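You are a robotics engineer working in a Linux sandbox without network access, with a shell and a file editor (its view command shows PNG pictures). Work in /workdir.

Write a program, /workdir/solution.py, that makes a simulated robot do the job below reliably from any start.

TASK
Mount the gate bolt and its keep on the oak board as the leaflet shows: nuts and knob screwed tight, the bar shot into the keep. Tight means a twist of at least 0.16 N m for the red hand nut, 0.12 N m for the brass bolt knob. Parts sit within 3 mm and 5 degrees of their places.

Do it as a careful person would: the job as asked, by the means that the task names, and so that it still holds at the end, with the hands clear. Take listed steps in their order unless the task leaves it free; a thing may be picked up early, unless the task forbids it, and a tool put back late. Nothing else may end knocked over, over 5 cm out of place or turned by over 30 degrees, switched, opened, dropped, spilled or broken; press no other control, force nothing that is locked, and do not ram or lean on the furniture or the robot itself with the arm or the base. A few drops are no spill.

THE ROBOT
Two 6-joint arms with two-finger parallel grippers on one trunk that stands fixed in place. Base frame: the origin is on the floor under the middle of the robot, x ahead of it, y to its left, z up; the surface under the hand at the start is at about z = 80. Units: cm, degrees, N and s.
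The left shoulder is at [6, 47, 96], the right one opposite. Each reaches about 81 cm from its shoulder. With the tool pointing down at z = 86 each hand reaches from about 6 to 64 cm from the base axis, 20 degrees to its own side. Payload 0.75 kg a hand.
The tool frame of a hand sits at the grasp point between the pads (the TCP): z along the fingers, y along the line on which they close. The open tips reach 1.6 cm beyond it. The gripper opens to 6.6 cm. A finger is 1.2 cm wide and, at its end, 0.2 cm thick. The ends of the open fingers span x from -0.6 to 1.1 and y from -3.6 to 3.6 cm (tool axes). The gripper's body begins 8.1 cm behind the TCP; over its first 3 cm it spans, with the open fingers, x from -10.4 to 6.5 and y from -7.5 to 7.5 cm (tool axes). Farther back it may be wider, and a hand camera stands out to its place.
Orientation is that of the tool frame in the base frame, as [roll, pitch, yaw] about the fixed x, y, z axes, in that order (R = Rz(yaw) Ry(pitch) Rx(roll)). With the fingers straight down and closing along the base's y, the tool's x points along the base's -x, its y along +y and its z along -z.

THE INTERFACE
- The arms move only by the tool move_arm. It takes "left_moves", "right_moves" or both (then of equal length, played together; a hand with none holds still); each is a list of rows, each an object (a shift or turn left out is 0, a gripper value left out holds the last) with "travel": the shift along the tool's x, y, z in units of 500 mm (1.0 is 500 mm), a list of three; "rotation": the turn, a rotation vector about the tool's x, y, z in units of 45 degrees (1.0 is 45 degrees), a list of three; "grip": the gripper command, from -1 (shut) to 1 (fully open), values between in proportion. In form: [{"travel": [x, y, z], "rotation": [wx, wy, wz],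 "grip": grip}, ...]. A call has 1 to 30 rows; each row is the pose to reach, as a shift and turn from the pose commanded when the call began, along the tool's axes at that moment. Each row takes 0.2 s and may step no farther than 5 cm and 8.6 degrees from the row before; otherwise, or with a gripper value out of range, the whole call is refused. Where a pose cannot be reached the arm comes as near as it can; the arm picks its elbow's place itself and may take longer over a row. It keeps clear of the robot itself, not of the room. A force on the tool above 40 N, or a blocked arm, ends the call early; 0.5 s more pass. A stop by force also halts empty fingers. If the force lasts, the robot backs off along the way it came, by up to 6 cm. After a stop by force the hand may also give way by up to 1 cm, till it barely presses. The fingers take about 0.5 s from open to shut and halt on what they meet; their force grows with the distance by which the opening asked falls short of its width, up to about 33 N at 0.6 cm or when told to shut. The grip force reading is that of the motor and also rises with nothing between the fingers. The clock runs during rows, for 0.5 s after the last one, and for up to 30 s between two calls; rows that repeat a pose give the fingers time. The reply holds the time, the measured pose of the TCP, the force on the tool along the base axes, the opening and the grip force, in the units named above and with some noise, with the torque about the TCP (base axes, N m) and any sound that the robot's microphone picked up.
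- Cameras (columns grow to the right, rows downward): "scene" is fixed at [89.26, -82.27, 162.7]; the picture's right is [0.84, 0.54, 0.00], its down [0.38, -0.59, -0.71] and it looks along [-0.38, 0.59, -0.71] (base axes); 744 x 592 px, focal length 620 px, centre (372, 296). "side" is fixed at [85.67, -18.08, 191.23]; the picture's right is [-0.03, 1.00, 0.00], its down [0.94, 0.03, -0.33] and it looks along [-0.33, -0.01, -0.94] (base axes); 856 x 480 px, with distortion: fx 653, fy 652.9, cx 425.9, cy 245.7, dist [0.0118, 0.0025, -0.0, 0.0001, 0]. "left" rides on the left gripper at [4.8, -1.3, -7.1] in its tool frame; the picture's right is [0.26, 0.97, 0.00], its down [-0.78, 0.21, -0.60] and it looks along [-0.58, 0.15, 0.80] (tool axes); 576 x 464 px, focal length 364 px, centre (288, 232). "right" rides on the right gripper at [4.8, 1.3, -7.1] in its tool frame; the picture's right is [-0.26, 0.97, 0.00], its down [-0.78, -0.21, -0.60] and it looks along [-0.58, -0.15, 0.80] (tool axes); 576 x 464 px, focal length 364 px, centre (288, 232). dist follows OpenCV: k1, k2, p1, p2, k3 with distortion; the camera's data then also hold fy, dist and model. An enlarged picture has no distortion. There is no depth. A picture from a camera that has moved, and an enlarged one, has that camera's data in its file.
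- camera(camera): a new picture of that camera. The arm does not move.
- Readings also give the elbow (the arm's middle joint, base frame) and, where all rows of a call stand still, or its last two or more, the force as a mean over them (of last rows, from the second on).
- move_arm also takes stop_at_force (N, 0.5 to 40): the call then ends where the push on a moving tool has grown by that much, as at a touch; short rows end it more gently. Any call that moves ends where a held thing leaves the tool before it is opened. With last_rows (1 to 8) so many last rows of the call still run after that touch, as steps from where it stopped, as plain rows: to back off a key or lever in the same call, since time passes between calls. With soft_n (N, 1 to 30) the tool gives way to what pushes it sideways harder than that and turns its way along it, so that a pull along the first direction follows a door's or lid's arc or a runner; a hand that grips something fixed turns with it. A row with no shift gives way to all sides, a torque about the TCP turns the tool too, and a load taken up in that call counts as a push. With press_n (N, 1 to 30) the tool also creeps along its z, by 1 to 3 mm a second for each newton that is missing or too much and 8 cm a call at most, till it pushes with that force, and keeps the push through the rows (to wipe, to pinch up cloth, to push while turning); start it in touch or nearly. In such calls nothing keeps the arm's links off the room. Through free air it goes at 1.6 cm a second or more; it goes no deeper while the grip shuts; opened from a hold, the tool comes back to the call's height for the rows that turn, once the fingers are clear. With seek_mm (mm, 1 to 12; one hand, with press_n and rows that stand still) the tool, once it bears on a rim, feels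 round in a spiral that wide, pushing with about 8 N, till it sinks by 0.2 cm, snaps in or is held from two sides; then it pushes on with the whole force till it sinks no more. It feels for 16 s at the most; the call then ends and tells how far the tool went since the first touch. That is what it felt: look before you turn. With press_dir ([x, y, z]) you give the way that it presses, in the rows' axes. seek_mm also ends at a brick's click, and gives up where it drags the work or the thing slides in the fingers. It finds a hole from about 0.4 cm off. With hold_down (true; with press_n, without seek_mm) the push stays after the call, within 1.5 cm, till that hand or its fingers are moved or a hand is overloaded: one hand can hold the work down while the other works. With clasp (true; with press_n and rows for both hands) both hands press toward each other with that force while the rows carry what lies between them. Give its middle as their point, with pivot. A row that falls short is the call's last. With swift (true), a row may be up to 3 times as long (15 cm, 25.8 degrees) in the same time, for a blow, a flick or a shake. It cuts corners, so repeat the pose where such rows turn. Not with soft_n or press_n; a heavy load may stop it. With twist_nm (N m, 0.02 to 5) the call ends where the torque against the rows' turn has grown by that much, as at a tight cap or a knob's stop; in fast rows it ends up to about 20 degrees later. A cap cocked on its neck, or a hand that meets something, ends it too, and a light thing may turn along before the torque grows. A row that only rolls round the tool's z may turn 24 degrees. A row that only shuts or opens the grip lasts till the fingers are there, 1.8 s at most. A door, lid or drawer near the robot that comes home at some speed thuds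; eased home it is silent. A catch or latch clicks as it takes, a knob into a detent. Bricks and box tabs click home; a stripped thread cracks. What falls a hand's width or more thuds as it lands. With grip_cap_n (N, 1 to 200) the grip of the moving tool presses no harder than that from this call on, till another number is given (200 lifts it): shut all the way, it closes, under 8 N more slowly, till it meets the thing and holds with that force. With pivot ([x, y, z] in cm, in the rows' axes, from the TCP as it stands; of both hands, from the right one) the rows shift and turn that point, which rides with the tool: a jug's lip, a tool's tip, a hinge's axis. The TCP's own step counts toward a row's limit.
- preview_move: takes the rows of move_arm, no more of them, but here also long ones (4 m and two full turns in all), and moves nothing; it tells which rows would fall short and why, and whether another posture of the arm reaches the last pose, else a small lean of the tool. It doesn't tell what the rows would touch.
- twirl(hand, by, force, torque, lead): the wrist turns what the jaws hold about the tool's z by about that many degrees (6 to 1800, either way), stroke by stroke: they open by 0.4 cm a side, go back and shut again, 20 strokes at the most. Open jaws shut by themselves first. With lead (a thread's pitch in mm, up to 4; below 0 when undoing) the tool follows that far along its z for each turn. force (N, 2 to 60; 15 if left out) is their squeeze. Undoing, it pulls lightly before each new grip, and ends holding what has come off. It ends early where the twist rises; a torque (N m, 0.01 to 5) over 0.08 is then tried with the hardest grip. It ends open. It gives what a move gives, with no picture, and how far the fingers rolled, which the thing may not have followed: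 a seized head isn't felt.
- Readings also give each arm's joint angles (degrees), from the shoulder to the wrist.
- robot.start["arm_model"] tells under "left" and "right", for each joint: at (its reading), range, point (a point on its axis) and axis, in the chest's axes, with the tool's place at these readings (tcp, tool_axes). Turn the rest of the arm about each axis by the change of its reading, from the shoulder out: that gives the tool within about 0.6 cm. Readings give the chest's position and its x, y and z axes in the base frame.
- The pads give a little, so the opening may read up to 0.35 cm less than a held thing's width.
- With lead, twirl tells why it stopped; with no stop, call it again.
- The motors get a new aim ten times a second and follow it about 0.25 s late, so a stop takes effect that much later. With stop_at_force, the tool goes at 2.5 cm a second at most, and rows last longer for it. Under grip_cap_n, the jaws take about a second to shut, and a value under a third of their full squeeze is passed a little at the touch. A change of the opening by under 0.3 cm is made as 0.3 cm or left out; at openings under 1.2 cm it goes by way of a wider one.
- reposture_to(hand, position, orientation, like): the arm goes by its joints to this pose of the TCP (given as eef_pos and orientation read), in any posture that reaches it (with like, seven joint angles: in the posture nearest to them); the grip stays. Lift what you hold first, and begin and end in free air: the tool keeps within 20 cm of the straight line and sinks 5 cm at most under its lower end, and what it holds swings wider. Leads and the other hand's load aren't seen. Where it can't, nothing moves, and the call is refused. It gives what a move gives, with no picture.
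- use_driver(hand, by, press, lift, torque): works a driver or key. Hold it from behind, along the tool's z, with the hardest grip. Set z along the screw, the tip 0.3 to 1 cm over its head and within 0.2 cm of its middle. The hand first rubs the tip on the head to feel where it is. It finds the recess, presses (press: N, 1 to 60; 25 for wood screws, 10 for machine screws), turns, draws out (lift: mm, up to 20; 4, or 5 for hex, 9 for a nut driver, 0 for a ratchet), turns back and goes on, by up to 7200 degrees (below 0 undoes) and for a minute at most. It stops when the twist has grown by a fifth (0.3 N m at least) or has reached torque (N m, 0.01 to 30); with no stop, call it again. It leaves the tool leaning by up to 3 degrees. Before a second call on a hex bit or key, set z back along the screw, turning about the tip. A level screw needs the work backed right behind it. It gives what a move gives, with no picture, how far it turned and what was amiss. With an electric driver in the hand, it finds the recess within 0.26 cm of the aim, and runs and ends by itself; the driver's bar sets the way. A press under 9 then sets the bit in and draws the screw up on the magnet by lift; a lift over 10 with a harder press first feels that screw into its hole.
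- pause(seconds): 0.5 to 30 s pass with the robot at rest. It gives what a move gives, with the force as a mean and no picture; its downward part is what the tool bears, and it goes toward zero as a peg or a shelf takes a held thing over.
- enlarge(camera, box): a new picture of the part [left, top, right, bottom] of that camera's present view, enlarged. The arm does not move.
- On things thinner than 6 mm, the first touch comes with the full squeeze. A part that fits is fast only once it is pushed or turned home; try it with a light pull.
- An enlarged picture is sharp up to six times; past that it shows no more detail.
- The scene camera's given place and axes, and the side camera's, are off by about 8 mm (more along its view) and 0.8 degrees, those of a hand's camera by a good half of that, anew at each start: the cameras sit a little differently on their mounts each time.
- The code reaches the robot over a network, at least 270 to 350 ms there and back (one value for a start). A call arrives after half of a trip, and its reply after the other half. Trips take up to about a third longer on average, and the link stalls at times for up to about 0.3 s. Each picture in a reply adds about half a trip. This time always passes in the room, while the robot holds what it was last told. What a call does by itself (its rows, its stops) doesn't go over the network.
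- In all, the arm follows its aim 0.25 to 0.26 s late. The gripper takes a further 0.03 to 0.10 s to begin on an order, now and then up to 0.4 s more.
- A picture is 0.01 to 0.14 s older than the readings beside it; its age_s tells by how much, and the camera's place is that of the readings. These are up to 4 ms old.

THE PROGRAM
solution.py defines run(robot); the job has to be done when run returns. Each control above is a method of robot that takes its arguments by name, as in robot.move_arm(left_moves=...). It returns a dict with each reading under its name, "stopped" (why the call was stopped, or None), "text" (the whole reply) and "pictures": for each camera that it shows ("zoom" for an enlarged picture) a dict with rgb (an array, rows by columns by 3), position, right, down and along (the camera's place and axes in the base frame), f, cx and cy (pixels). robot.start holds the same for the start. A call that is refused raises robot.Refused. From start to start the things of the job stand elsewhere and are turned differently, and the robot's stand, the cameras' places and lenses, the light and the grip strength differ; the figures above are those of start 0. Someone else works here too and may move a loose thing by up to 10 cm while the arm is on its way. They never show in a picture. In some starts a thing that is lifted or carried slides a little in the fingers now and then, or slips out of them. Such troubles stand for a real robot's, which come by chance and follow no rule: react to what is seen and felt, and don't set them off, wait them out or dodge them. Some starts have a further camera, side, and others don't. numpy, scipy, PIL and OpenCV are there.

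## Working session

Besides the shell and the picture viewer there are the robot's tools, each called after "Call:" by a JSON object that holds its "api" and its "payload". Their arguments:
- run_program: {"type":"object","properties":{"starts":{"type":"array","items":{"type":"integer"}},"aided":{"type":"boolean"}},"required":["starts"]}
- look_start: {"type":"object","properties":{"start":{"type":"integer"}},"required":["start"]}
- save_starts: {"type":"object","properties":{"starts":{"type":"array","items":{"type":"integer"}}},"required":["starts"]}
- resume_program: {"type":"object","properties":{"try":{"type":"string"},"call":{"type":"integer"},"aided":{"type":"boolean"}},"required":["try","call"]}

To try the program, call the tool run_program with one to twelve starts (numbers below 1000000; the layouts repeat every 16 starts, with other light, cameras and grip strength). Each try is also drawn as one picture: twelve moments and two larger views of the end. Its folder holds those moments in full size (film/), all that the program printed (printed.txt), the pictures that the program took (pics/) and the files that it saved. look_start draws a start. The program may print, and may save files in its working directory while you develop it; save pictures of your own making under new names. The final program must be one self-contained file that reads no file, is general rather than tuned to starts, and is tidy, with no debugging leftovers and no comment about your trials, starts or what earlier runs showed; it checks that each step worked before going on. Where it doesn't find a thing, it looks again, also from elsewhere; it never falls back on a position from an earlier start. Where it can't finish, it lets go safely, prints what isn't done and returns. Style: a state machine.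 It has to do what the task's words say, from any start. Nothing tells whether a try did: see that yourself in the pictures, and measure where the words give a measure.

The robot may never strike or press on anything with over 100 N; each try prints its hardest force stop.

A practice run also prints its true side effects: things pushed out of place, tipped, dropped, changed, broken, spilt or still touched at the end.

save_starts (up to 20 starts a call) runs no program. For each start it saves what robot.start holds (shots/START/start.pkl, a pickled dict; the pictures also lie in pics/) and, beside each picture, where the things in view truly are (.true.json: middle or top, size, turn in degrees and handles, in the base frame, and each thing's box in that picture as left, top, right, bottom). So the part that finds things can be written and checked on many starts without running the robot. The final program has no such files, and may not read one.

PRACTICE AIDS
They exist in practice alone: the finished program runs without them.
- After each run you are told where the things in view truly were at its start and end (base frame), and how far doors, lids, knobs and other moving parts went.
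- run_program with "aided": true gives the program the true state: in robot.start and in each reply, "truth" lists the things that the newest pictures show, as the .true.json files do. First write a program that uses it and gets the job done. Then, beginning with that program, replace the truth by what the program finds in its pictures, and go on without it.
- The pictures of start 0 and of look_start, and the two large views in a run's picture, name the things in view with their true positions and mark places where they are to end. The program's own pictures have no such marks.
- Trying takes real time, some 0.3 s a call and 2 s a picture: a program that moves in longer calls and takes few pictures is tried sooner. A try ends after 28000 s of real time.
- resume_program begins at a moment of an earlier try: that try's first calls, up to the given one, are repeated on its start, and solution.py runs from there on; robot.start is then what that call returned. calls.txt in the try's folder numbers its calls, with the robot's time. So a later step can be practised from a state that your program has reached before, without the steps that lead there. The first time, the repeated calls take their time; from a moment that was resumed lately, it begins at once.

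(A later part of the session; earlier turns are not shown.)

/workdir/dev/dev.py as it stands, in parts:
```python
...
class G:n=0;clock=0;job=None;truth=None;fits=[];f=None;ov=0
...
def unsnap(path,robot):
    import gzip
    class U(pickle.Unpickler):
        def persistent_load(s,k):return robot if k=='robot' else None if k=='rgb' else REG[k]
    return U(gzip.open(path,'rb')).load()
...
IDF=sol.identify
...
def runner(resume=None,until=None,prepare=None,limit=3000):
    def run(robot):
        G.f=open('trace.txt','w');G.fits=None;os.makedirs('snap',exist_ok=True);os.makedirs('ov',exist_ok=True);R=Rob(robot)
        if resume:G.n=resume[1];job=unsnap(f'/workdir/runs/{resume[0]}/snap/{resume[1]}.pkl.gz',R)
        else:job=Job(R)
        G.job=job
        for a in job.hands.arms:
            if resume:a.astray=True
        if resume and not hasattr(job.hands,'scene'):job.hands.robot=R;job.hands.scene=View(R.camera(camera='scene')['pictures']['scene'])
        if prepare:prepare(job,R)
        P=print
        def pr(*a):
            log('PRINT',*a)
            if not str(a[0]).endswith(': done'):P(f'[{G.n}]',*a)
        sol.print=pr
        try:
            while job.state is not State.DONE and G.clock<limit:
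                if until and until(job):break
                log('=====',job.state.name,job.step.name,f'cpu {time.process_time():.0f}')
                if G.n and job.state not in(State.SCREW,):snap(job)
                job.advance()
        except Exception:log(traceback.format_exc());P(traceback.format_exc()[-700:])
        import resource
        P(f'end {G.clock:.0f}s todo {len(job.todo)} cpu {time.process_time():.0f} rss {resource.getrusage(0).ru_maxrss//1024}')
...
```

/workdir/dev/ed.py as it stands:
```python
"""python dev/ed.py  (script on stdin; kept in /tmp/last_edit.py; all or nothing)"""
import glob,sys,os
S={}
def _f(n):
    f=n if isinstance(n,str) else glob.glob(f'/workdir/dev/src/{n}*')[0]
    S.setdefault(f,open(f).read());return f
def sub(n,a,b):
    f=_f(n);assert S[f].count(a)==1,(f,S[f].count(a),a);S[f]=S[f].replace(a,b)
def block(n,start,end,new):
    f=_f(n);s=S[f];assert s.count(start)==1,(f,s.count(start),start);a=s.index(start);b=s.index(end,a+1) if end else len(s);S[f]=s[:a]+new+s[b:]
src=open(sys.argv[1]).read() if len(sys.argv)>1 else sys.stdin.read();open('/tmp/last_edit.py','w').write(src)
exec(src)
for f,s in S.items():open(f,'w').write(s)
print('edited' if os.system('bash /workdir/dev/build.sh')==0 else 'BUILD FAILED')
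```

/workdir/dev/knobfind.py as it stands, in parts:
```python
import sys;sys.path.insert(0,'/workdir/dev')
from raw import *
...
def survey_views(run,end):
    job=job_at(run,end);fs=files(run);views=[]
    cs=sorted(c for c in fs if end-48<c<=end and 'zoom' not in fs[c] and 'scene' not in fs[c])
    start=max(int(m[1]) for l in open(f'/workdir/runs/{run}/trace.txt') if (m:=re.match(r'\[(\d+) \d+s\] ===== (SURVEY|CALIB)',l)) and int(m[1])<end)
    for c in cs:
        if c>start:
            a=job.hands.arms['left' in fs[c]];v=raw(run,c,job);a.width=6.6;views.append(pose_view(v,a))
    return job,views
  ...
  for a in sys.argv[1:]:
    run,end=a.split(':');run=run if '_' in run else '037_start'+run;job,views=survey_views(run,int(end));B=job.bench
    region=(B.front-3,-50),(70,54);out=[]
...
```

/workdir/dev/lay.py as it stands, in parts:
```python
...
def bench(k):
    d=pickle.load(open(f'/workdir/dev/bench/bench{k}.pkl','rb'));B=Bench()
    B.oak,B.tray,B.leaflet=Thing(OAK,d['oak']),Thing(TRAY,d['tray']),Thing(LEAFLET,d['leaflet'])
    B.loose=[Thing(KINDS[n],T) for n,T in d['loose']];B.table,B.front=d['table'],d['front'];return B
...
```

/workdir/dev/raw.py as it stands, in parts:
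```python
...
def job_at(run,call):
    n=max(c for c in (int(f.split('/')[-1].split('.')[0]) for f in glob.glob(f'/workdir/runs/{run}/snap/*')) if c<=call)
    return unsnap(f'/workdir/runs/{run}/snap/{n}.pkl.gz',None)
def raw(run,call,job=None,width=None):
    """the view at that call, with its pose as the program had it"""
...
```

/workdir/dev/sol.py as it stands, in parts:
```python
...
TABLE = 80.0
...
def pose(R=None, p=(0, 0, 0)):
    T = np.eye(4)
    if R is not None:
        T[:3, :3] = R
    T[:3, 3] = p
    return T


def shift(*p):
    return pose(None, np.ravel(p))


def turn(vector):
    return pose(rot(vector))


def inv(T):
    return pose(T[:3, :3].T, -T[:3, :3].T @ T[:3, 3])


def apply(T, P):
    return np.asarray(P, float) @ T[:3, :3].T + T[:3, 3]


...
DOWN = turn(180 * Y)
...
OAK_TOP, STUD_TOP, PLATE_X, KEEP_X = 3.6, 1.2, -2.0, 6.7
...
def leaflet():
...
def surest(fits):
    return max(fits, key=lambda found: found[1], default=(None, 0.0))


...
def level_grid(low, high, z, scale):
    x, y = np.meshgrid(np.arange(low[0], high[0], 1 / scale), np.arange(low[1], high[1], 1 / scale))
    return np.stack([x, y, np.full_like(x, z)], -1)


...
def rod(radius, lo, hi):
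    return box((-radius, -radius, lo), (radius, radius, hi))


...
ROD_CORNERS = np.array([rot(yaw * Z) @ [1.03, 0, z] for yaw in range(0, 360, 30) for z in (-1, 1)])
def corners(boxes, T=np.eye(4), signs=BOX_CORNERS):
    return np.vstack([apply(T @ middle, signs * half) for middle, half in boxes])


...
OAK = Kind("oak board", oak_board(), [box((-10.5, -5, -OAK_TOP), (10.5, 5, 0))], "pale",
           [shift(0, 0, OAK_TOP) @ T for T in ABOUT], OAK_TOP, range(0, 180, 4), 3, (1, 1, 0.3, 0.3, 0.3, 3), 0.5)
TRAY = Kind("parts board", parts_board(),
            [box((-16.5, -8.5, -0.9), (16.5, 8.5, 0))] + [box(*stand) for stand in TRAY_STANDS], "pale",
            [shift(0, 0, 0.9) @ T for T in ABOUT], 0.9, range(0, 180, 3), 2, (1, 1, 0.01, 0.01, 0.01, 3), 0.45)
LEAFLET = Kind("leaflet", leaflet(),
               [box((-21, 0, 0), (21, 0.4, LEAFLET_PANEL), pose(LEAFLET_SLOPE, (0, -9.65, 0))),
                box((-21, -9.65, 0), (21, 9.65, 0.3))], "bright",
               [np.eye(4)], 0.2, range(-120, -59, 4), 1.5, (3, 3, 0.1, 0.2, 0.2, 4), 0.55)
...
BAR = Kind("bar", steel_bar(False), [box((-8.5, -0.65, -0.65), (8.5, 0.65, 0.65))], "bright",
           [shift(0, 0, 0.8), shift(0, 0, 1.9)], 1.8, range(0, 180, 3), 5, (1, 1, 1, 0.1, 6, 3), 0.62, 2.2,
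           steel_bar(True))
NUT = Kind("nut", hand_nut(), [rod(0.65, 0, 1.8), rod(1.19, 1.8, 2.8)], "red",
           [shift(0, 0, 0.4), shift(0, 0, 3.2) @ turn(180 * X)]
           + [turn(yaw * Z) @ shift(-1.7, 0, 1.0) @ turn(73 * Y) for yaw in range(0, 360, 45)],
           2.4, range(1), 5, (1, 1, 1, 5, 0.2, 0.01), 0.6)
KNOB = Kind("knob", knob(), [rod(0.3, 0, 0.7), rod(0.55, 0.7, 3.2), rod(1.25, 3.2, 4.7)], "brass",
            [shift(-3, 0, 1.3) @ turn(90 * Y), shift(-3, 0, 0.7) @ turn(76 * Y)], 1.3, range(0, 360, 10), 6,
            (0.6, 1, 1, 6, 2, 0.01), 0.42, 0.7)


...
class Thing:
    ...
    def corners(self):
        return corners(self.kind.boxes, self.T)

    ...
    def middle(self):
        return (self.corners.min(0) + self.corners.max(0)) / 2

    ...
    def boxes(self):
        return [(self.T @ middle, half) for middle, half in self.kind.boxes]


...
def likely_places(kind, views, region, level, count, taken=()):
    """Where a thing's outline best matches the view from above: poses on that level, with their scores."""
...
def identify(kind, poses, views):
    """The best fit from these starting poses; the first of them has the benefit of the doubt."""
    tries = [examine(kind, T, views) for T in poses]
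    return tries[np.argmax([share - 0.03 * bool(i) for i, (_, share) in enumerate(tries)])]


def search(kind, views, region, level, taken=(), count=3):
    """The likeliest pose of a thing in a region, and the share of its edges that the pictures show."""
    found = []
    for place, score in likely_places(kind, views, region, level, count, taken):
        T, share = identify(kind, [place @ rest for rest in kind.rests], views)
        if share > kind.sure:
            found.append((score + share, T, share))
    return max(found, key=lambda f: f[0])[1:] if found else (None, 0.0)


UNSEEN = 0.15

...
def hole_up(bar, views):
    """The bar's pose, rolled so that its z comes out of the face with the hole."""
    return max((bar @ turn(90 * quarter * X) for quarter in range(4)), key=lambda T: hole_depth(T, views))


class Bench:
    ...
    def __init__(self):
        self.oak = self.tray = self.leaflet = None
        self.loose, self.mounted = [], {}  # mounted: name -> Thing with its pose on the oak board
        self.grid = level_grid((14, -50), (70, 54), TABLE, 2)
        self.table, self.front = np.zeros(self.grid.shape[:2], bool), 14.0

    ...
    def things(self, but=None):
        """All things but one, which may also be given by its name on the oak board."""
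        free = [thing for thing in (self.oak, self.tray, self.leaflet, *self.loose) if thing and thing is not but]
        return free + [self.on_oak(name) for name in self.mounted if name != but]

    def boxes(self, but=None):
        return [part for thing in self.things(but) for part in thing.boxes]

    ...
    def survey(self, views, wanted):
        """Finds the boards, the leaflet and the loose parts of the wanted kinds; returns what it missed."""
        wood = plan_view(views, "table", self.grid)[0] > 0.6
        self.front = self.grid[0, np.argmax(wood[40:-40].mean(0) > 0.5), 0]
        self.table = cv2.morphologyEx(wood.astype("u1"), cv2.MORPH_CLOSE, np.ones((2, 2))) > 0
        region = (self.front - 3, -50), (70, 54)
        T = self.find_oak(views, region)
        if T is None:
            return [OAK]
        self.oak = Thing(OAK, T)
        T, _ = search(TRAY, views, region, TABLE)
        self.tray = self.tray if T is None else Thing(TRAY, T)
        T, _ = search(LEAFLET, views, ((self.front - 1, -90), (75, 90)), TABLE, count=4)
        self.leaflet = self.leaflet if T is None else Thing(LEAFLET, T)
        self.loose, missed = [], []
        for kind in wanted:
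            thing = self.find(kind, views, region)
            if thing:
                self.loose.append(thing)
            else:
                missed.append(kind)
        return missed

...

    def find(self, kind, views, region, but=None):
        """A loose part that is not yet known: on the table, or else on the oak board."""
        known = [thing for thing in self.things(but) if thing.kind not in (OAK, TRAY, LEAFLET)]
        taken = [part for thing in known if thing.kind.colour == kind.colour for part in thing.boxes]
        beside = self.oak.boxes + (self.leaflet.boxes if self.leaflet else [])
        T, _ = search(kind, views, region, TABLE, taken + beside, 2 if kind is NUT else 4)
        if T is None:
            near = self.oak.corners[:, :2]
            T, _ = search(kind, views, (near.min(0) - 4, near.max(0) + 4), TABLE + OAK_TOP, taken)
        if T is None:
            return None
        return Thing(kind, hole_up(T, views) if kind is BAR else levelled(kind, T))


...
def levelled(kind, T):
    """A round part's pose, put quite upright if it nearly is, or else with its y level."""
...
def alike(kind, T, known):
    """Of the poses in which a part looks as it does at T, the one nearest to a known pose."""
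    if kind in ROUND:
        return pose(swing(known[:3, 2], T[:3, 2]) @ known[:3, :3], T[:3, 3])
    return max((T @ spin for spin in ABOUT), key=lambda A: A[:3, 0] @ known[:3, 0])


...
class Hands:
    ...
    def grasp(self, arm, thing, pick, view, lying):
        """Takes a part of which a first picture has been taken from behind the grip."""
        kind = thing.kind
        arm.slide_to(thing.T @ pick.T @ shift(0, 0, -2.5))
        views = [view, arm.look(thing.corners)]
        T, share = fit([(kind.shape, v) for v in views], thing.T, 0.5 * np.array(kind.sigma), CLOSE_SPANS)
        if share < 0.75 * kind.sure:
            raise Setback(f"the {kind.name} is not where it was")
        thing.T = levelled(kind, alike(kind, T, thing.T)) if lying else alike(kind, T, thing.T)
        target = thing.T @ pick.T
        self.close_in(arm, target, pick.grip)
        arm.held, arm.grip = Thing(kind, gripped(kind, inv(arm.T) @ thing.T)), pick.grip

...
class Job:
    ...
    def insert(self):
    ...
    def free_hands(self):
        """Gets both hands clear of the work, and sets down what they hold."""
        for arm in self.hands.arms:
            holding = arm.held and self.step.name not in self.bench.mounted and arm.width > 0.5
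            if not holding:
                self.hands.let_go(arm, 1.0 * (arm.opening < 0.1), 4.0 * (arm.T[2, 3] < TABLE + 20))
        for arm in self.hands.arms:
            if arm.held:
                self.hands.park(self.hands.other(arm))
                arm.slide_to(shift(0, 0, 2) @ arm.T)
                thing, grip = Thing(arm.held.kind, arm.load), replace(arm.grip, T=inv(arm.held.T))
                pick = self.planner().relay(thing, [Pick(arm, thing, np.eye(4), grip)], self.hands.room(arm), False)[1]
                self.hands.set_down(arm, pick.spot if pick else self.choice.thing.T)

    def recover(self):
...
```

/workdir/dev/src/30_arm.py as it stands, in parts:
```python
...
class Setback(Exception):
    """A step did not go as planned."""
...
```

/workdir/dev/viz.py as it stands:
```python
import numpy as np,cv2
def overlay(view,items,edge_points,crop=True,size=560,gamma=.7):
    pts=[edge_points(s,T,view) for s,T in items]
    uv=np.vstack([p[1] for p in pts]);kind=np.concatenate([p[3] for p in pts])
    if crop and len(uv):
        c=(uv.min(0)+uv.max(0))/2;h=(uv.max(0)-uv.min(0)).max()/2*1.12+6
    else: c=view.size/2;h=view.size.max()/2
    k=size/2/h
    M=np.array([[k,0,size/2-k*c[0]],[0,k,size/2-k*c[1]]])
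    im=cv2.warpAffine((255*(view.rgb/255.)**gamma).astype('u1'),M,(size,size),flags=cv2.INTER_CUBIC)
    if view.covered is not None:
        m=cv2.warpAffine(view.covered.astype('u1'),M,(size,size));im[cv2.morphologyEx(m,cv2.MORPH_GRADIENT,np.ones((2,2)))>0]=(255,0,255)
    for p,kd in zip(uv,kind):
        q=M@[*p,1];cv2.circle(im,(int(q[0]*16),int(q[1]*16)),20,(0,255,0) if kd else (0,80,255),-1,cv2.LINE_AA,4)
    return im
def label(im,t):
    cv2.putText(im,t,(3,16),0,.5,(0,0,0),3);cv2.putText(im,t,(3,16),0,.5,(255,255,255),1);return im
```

View /tmp/a.png

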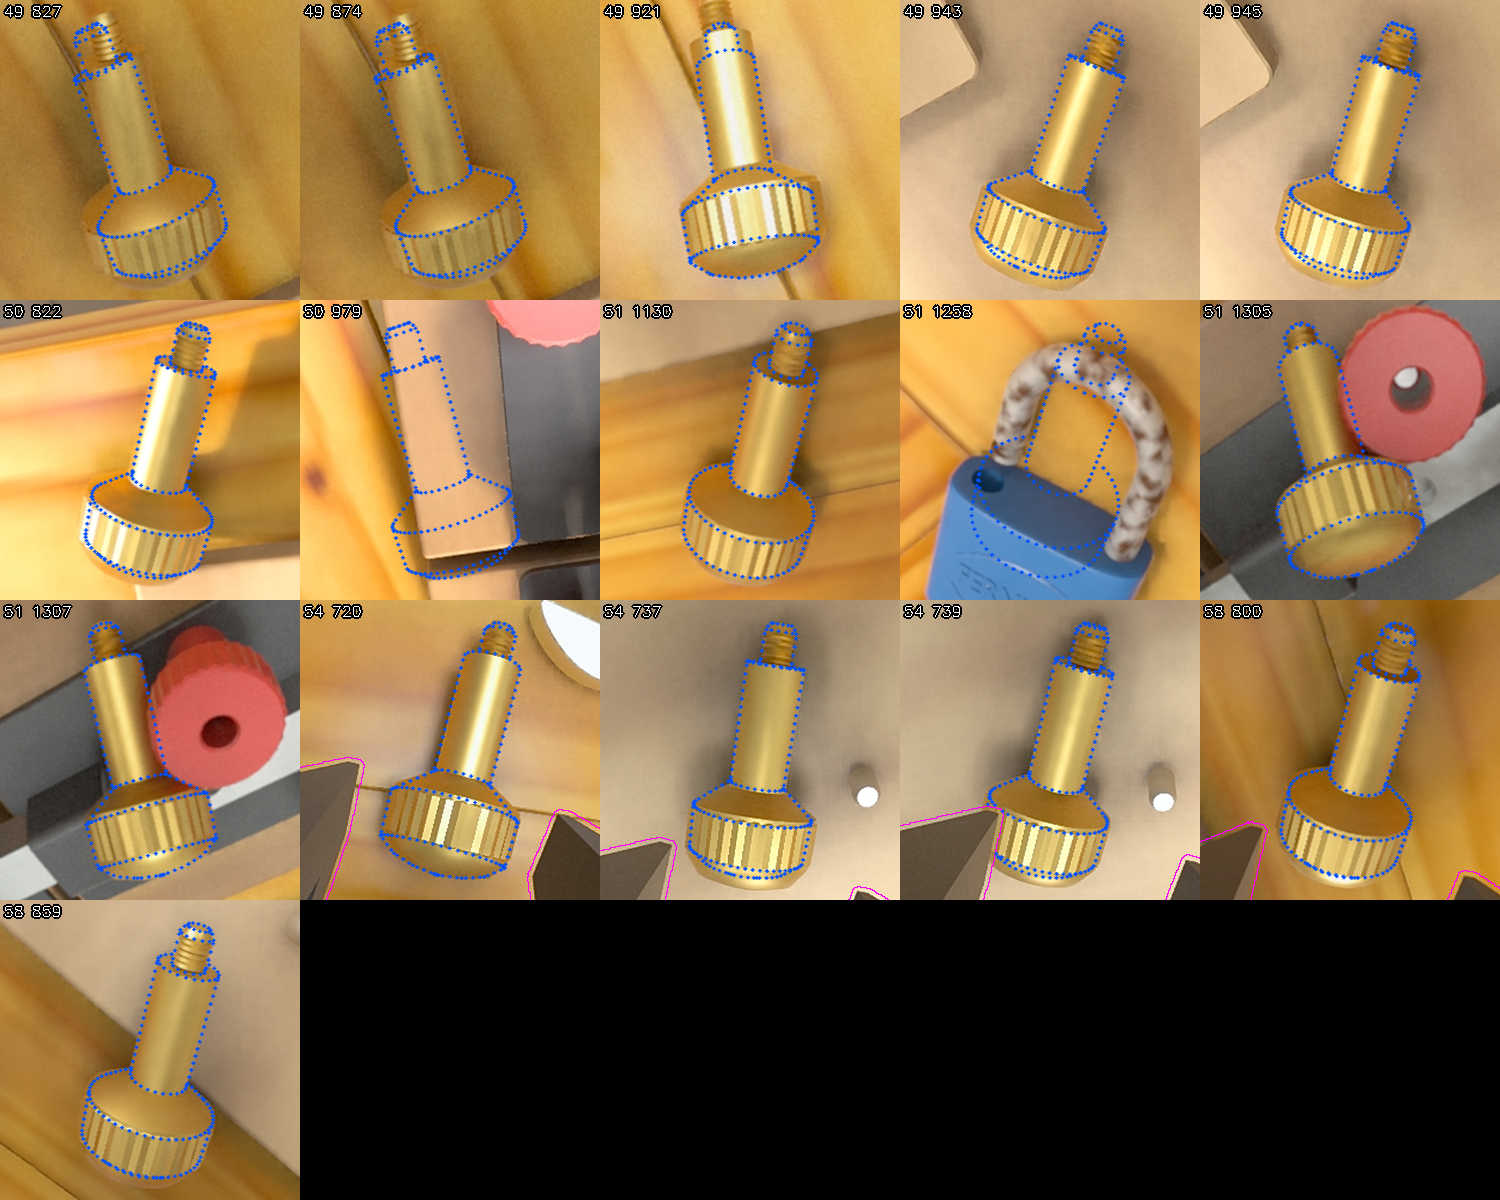

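```bash
cd /workdir; python dev/ed.py <<'E'
sub(50,'''            (0.6, 1, 1, 6, 2, 0.01), 0.42, 0.7)
''','''            (0.6, 1, 1, 6, 2, 0.01), 0.37, 0.7)
KNOB_ON_HEAD = replace(KNOB, rests=[shift(0, 0, 4.8) @ turn(180 * X)], yaws=range(1), sigma=(1, 1, 0.4, 2, 2, 0.01))
''')
block(50,'''def search(kind''','''UNSEEN =''','''def search(kind, views, region, level, taken=(), count=3):
    """Poses in which a thing may lie in a region, each with a measure of how well the pictures bear it out."""
    found = []
    for place, score in likely_places(kind, views, region, level, count, taken):
        T, share = identify(kind, [place @ rest for rest in kind.rests], views)
        if share > kind.sure:
            found.append((T, score + share))
    return found


''')
sub(50,"T, _ = search(TRAY, views, region, TABLE)","T, _ = surest(search(TRAY, views, region, TABLE))")
sub(50,"T, _ = search(LEAFLET, views, ((self.front - 1, -90), (75, 90)), TABLE, count=4)","T, _ = surest(search(LEAFLET, views, ((self.front - 1, -90), (75, 90)), TABLE, count=4))")
block(50,'''    def find(self, kind, views, region, but=None):''',None,'''    def find(self, kind, views, region):
        """A loose part that is not yet known: on the table, or else on the oak board."""
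        known = [thing for thing in self.things() if thing.kind not in (OAK, TRAY, LEAFLET)]
        taken = [part for thing in known if thing.kind.colour == kind.colour for part in thing.boxes]
        beside, near = self.oak.boxes + (self.leaflet.boxes if self.leaflet else []), self.oak.corners[:, :2]
        searches = [(kind, region, TABLE, taken + beside),
                    (kind, (near.min(0) - 4, near.max(0) + 4), TABLE + OAK_TOP, taken)]
        found = []
        for looks, *where in searches + [(KNOB_ON_HEAD, region, TABLE, beside)] * (kind is KNOB):
            for T, merit in search(looks, views, *where, 2 if kind is NUT else 4):
                errors = [np.linalg.norm(T[:2, 3] - thing.T[:2, 3]) for thing in self.refuted if thing.kind is kind]
                found.append((T, merit - 0.15 * np.sum(np.less(errors, 2))))
            if surest(found)[1] > (1.05 if kind is KNOB else 0):
                break
        T, _ = surest(found)
        return None if T is None else Thing(kind, hole_up(T, views) if kind is BAR else levelled(kind, T))

    def rested(self, kind, T, view):
        """A loose part's pose. Pictures tell little of how far away the shiny knob is, so it is moved along the
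        line of sight until its head lies on the table or on the parts board."""
        if kind is KNOB:
            head, lowest = apply(T, 3.9 * Z), corners([rod(1.2, 3.5, 4.5)], T, ROD_CORNERS)[:, 2].min()
            low, high = (max([TABLE] + [middle[2, 3] + half[2] for middle, half in self.tray.boxes
                                        if (np.abs(apply(inv(middle), head)) < half + margin)[:2].all()])
                         for margin in (-0.7, 0.7)) if self.tray else (TABLE, TABLE + 2)
            rise, sight = np.clip(lowest, low - 0.2, high + 0.5) - lowest, head - view.T[:3, 3]
            T = shift(sight * rise / sight[2]) @ T if abs(rise) < 1.2 else T
        return levelled(kind, T)
''')
sub(50,'''        self.grid = level_grid((14''','''        self.refuted = []  # parts as they seemed to lie where a close look then showed none
        self.grid = level_grid((14''')
sub(70,"thing.T = levelled(kind, alike(kind, T, thing.T)) if lying else alike(kind, T, thing.T)","thing.T = self.bench.rested(kind, alike(kind, T, thing.T), view) if lying else alike(kind, T, thing.T)")
sub(80,'''            raise Setback(f"the {kind.name} is not where it was")
        thing.T = levelled(kind, alike(kind, T, thing.T))
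''','''            self.bench.refuted.append(thing)
            raise Setback(f"the {kind.name} is not where it was")
        thing.T = self.bench.rested(kind, alike(kind, T, thing.T), view)
''')
sub(80,'''                thing, grip = Thing(arm.held.kind, arm.load), replace(arm.grip, T=inv(arm.held.T))
''','''                thing, grip = Thing(arm.held.kind, arm.load), replace(arm.grip, T=inv(arm.held.T))
                if thing.kind is KNOB and thing.T[2, 2] > 0.8:  # it cannot stand on its tip
                    thing.T = shift(arm.T[:3, 3]) @ DOWN @ turn(-40 * Y) @ arm.held.T
''')
sub('dev/dev.py',"        G.job=job\n","        G.job=job;job.bench.__dict__.setdefault('refuted',[])\n")
sub('dev/raw.py',"    return unsnap(f'/workdir/runs/{run}/snap/{n}.pkl.gz',None)","    j=unsnap(f'/workdir/runs/{run}/snap/{n}.pkl.gz',None);j.bench.__dict__.setdefault('refuted',[]);return j")
E
python - <<'E'
import sys;sys.path.insert(0,'/workdir/dev')
from knobfind import *
for a in '50:934 50:979 51:48 58:48 51:1256 49:587'.split():
    run,end=a.split(':');job,views=survey_views('037_start'+run,int(end));B=job.bench;B.loose=[]
    t=time.time();th=B.find(KNOB,views,((B.front-3,-50),(70,54)));print(a,th and (th.middle,th.T[:3,2]),round(time.time()-t,1))
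    if run=='50':
        print([(T[:3,3],round(m,2)) for T,m in search(KNOB_ON_HEAD,views,((B.front-3,-50),(70,54)),TABLE,B.oak.boxes+B.leaflet.boxes,4)],[(p[:3,3],round(float(s),2)) for p,s in likely_places(KNOB_ON_HEAD,views,((B.front-3,-50),(70,54)),TABLE,8,B.oak.boxes+B.leaflet.boxes)])
E
```

```text
edited
50:934 None 4.8
[] [(array([ 59.33, -16.17,  80.  ]), 0.41), (array([38.67, 13.83, 80.  ]), 0.4), (array([59. , 11.5, 80. ]), 0.33), (array([67.  , 27.83, 80.  ]), 0.33)]
50:979 (array([44.71,  2.11, 82.36]), array([ 0.99, -0.12, -0.  ])) 4.0
[] [(array([38.67, 13.17, 80.  ]), 0.4), (array([57.67, 12.  , 80.  ]), 0.38), (array([38.67, 33.17, 80.  ]), 0.38), (array([39.33, 16.67, 80.  ]), 0.37), (array([ 59.67, -16.17,  80.  ]), 0.35)]
51:48 (array([38.87, 20.1 , 81.11]), array([ 0.03, -0.96,  0.27])) 5.6
58:48 (array([44.25,  8.95, 81.01]), array([-0.66, -0.74,  0.09])) 5.7
51:1256 (array([ 39.52, -25.95,  86.09]), array([ 0.87, -0.07,  0.49])) 4.5
49:587 (array([ 26.84, -15.66,  81.  ]), array([0.14, 0.99, 0.07])) 2.8
```

```bash
cd /workdir; python - <<'E'
import sys;sys.path.insert(0,'/workdir/dev')
from knobfind import *
for a in '50:934 50:977'.split():
    run,end=a.split(':');job,views=survey_views('037_start'+run,int(end));B=job.bench;B.loose=[]
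    for h,bx in((4.1,KNOB.boxes[:2]),(3.0,KNOB.boxes[:2]),(1.3,KNOB.boxes)):
        K=replace(KNOB_ON_HEAD,boxes=bx,height=h);reg=((B.front-3,-50),(70,54))
        print(h,[(p[:2,3].round(1).tolist(),round(float(s),2),round(float(dev.IDF(K,[p@K.rests[0]],views)[1]),2)) for p,s in likely_places(K,views,reg,TABLE,7,B.oak.boxes+B.leaflet.boxes)])
    print([(x,y,round(float(dev.IDF(K,[shift(x,y,80)@K.rests[0]],views)[1]),2)) for x in(46,47,48) for y in(-17,-16,-15)])
E
```

```text
4.1 [([47.7, -14.7], 0.87, 0.62), ([38.0, 43.7], 0.58, 0.2), ([37.5, 45.7], 0.42, 0.18), ([33.7, 39.8], 0.38, 0.23), ([68.0, -42.5], 0.33, 0.24), ([49.7, 35.7], 0.31, 0.16)]
3.0 [([38.7, 44.0], 0.58, 0.19), ([48.2, -14.5], 0.51, 0.64), ([38.2, 46.0], 0.43, 0.18), ([34.0, 40.0], 0.35, 0.23), ([38.7, 13.3], 0.32, 0.2), ([36.7, 36.3], 0.31, 0.25)]
1.3 [([59.3, -16.2], 0.41, 0.3), ([38.7, 13.8], 0.4, 0.21), ([59.0, 11.5], 0.33, 0.25), ([67.0, 27.8], 0.33, 0.31)]
[(46, -17, 0.23), (46, -16, 0.26), (46, -15, 0.32), (47, -17, 0.16), (47, -16, 0.28), (47, -15, 0.63), (48, -17, 0.15), (48, -16, 0.44), (48, -15, 0.63)]
4.1 [([47.7, -14.7], 0.57, 0.41), ([31.2, 13.2], 0.45, 0.27), ([56.2, 11.2], 0.41, 0.28), ([44.2, 33.3], 0.39, 0.25), ([63.2, 4.8], 0.38, 0.16), ([67.8, -8.0], 0.37, 0.29), ([43.8, 1.8], 0.36, 0.25)]
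3.0 [([38.8, 13.2], 0.46, 0.25), ([31.3, 13.5], 0.45, 0.25), ([56.7, 11.3], 0.43, 0.36), ([48.2, -14.8], 0.43, 0.41), ([69.3, -8.2], 0.41, 0.34), ([64.3, 4.8], 0.37, 0.14), ([38.0, 33.0], 0.37, 0.18)]
1.3 [([38.7, 13.2], 0.4, 0.25), ([57.7, 12.0], 0.38, 0.33), ([38.7, 33.2], 0.38, 0.18), ([39.3, 16.7], 0.37, 0.13), ([59.7, -16.2], 0.35, 0.27)]
[(46, -17, 0.21), (46, -16, 0.27), (46, -15, 0.32), (47, -17, 0.16), (47, -16, 0.41), (47, -15, 0.41), (48, -17, 0.16), (48, -16, 0.27), (48, -15, 0.41)]
```

```bash
cd /workdir && cat solution.py && wc -l dev/src/*.py && grep -n "KNOB" dev/src/50_find.py
```

```text
import sys;sys.path.insert(0,'/workdir/dev')
from dev import *
run=runner(until=lambda job:job.setbacks>=3,limit=2700)
   158 dev/src/10_geo.py
   352 dev/src/20_shape.py
   279 dev/src/30_arm.py
    89 dev/src/40_calib.py
   345 dev/src/50_find.py
   349 dev/src/60_plan.py
   298 dev/src/70_hands.py
   497 dev/src/80_job.py
  2367 total
68:KNOB = Kind("knob", knob(), [rod(0.3, 0, 0.7), rod(0.55, 0.7, 3.2), rod(1.25, 3.2, 4.7)], "brass",
71:KNOB_ON_HEAD = replace(KNOB, rests=[shift(0, 0, 4.8) @ turn(180 * X)], yaws=range(1), sigma=(1, 1, 0.4, 2, 2, 0.01))
326:        for looks, *where in searches + [(KNOB_ON_HEAD, region, TABLE, beside)] * (kind is KNOB):
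330:            if surest(found)[1] > (1.05 if kind is KNOB else 0):
338:        if kind is KNOB:
```

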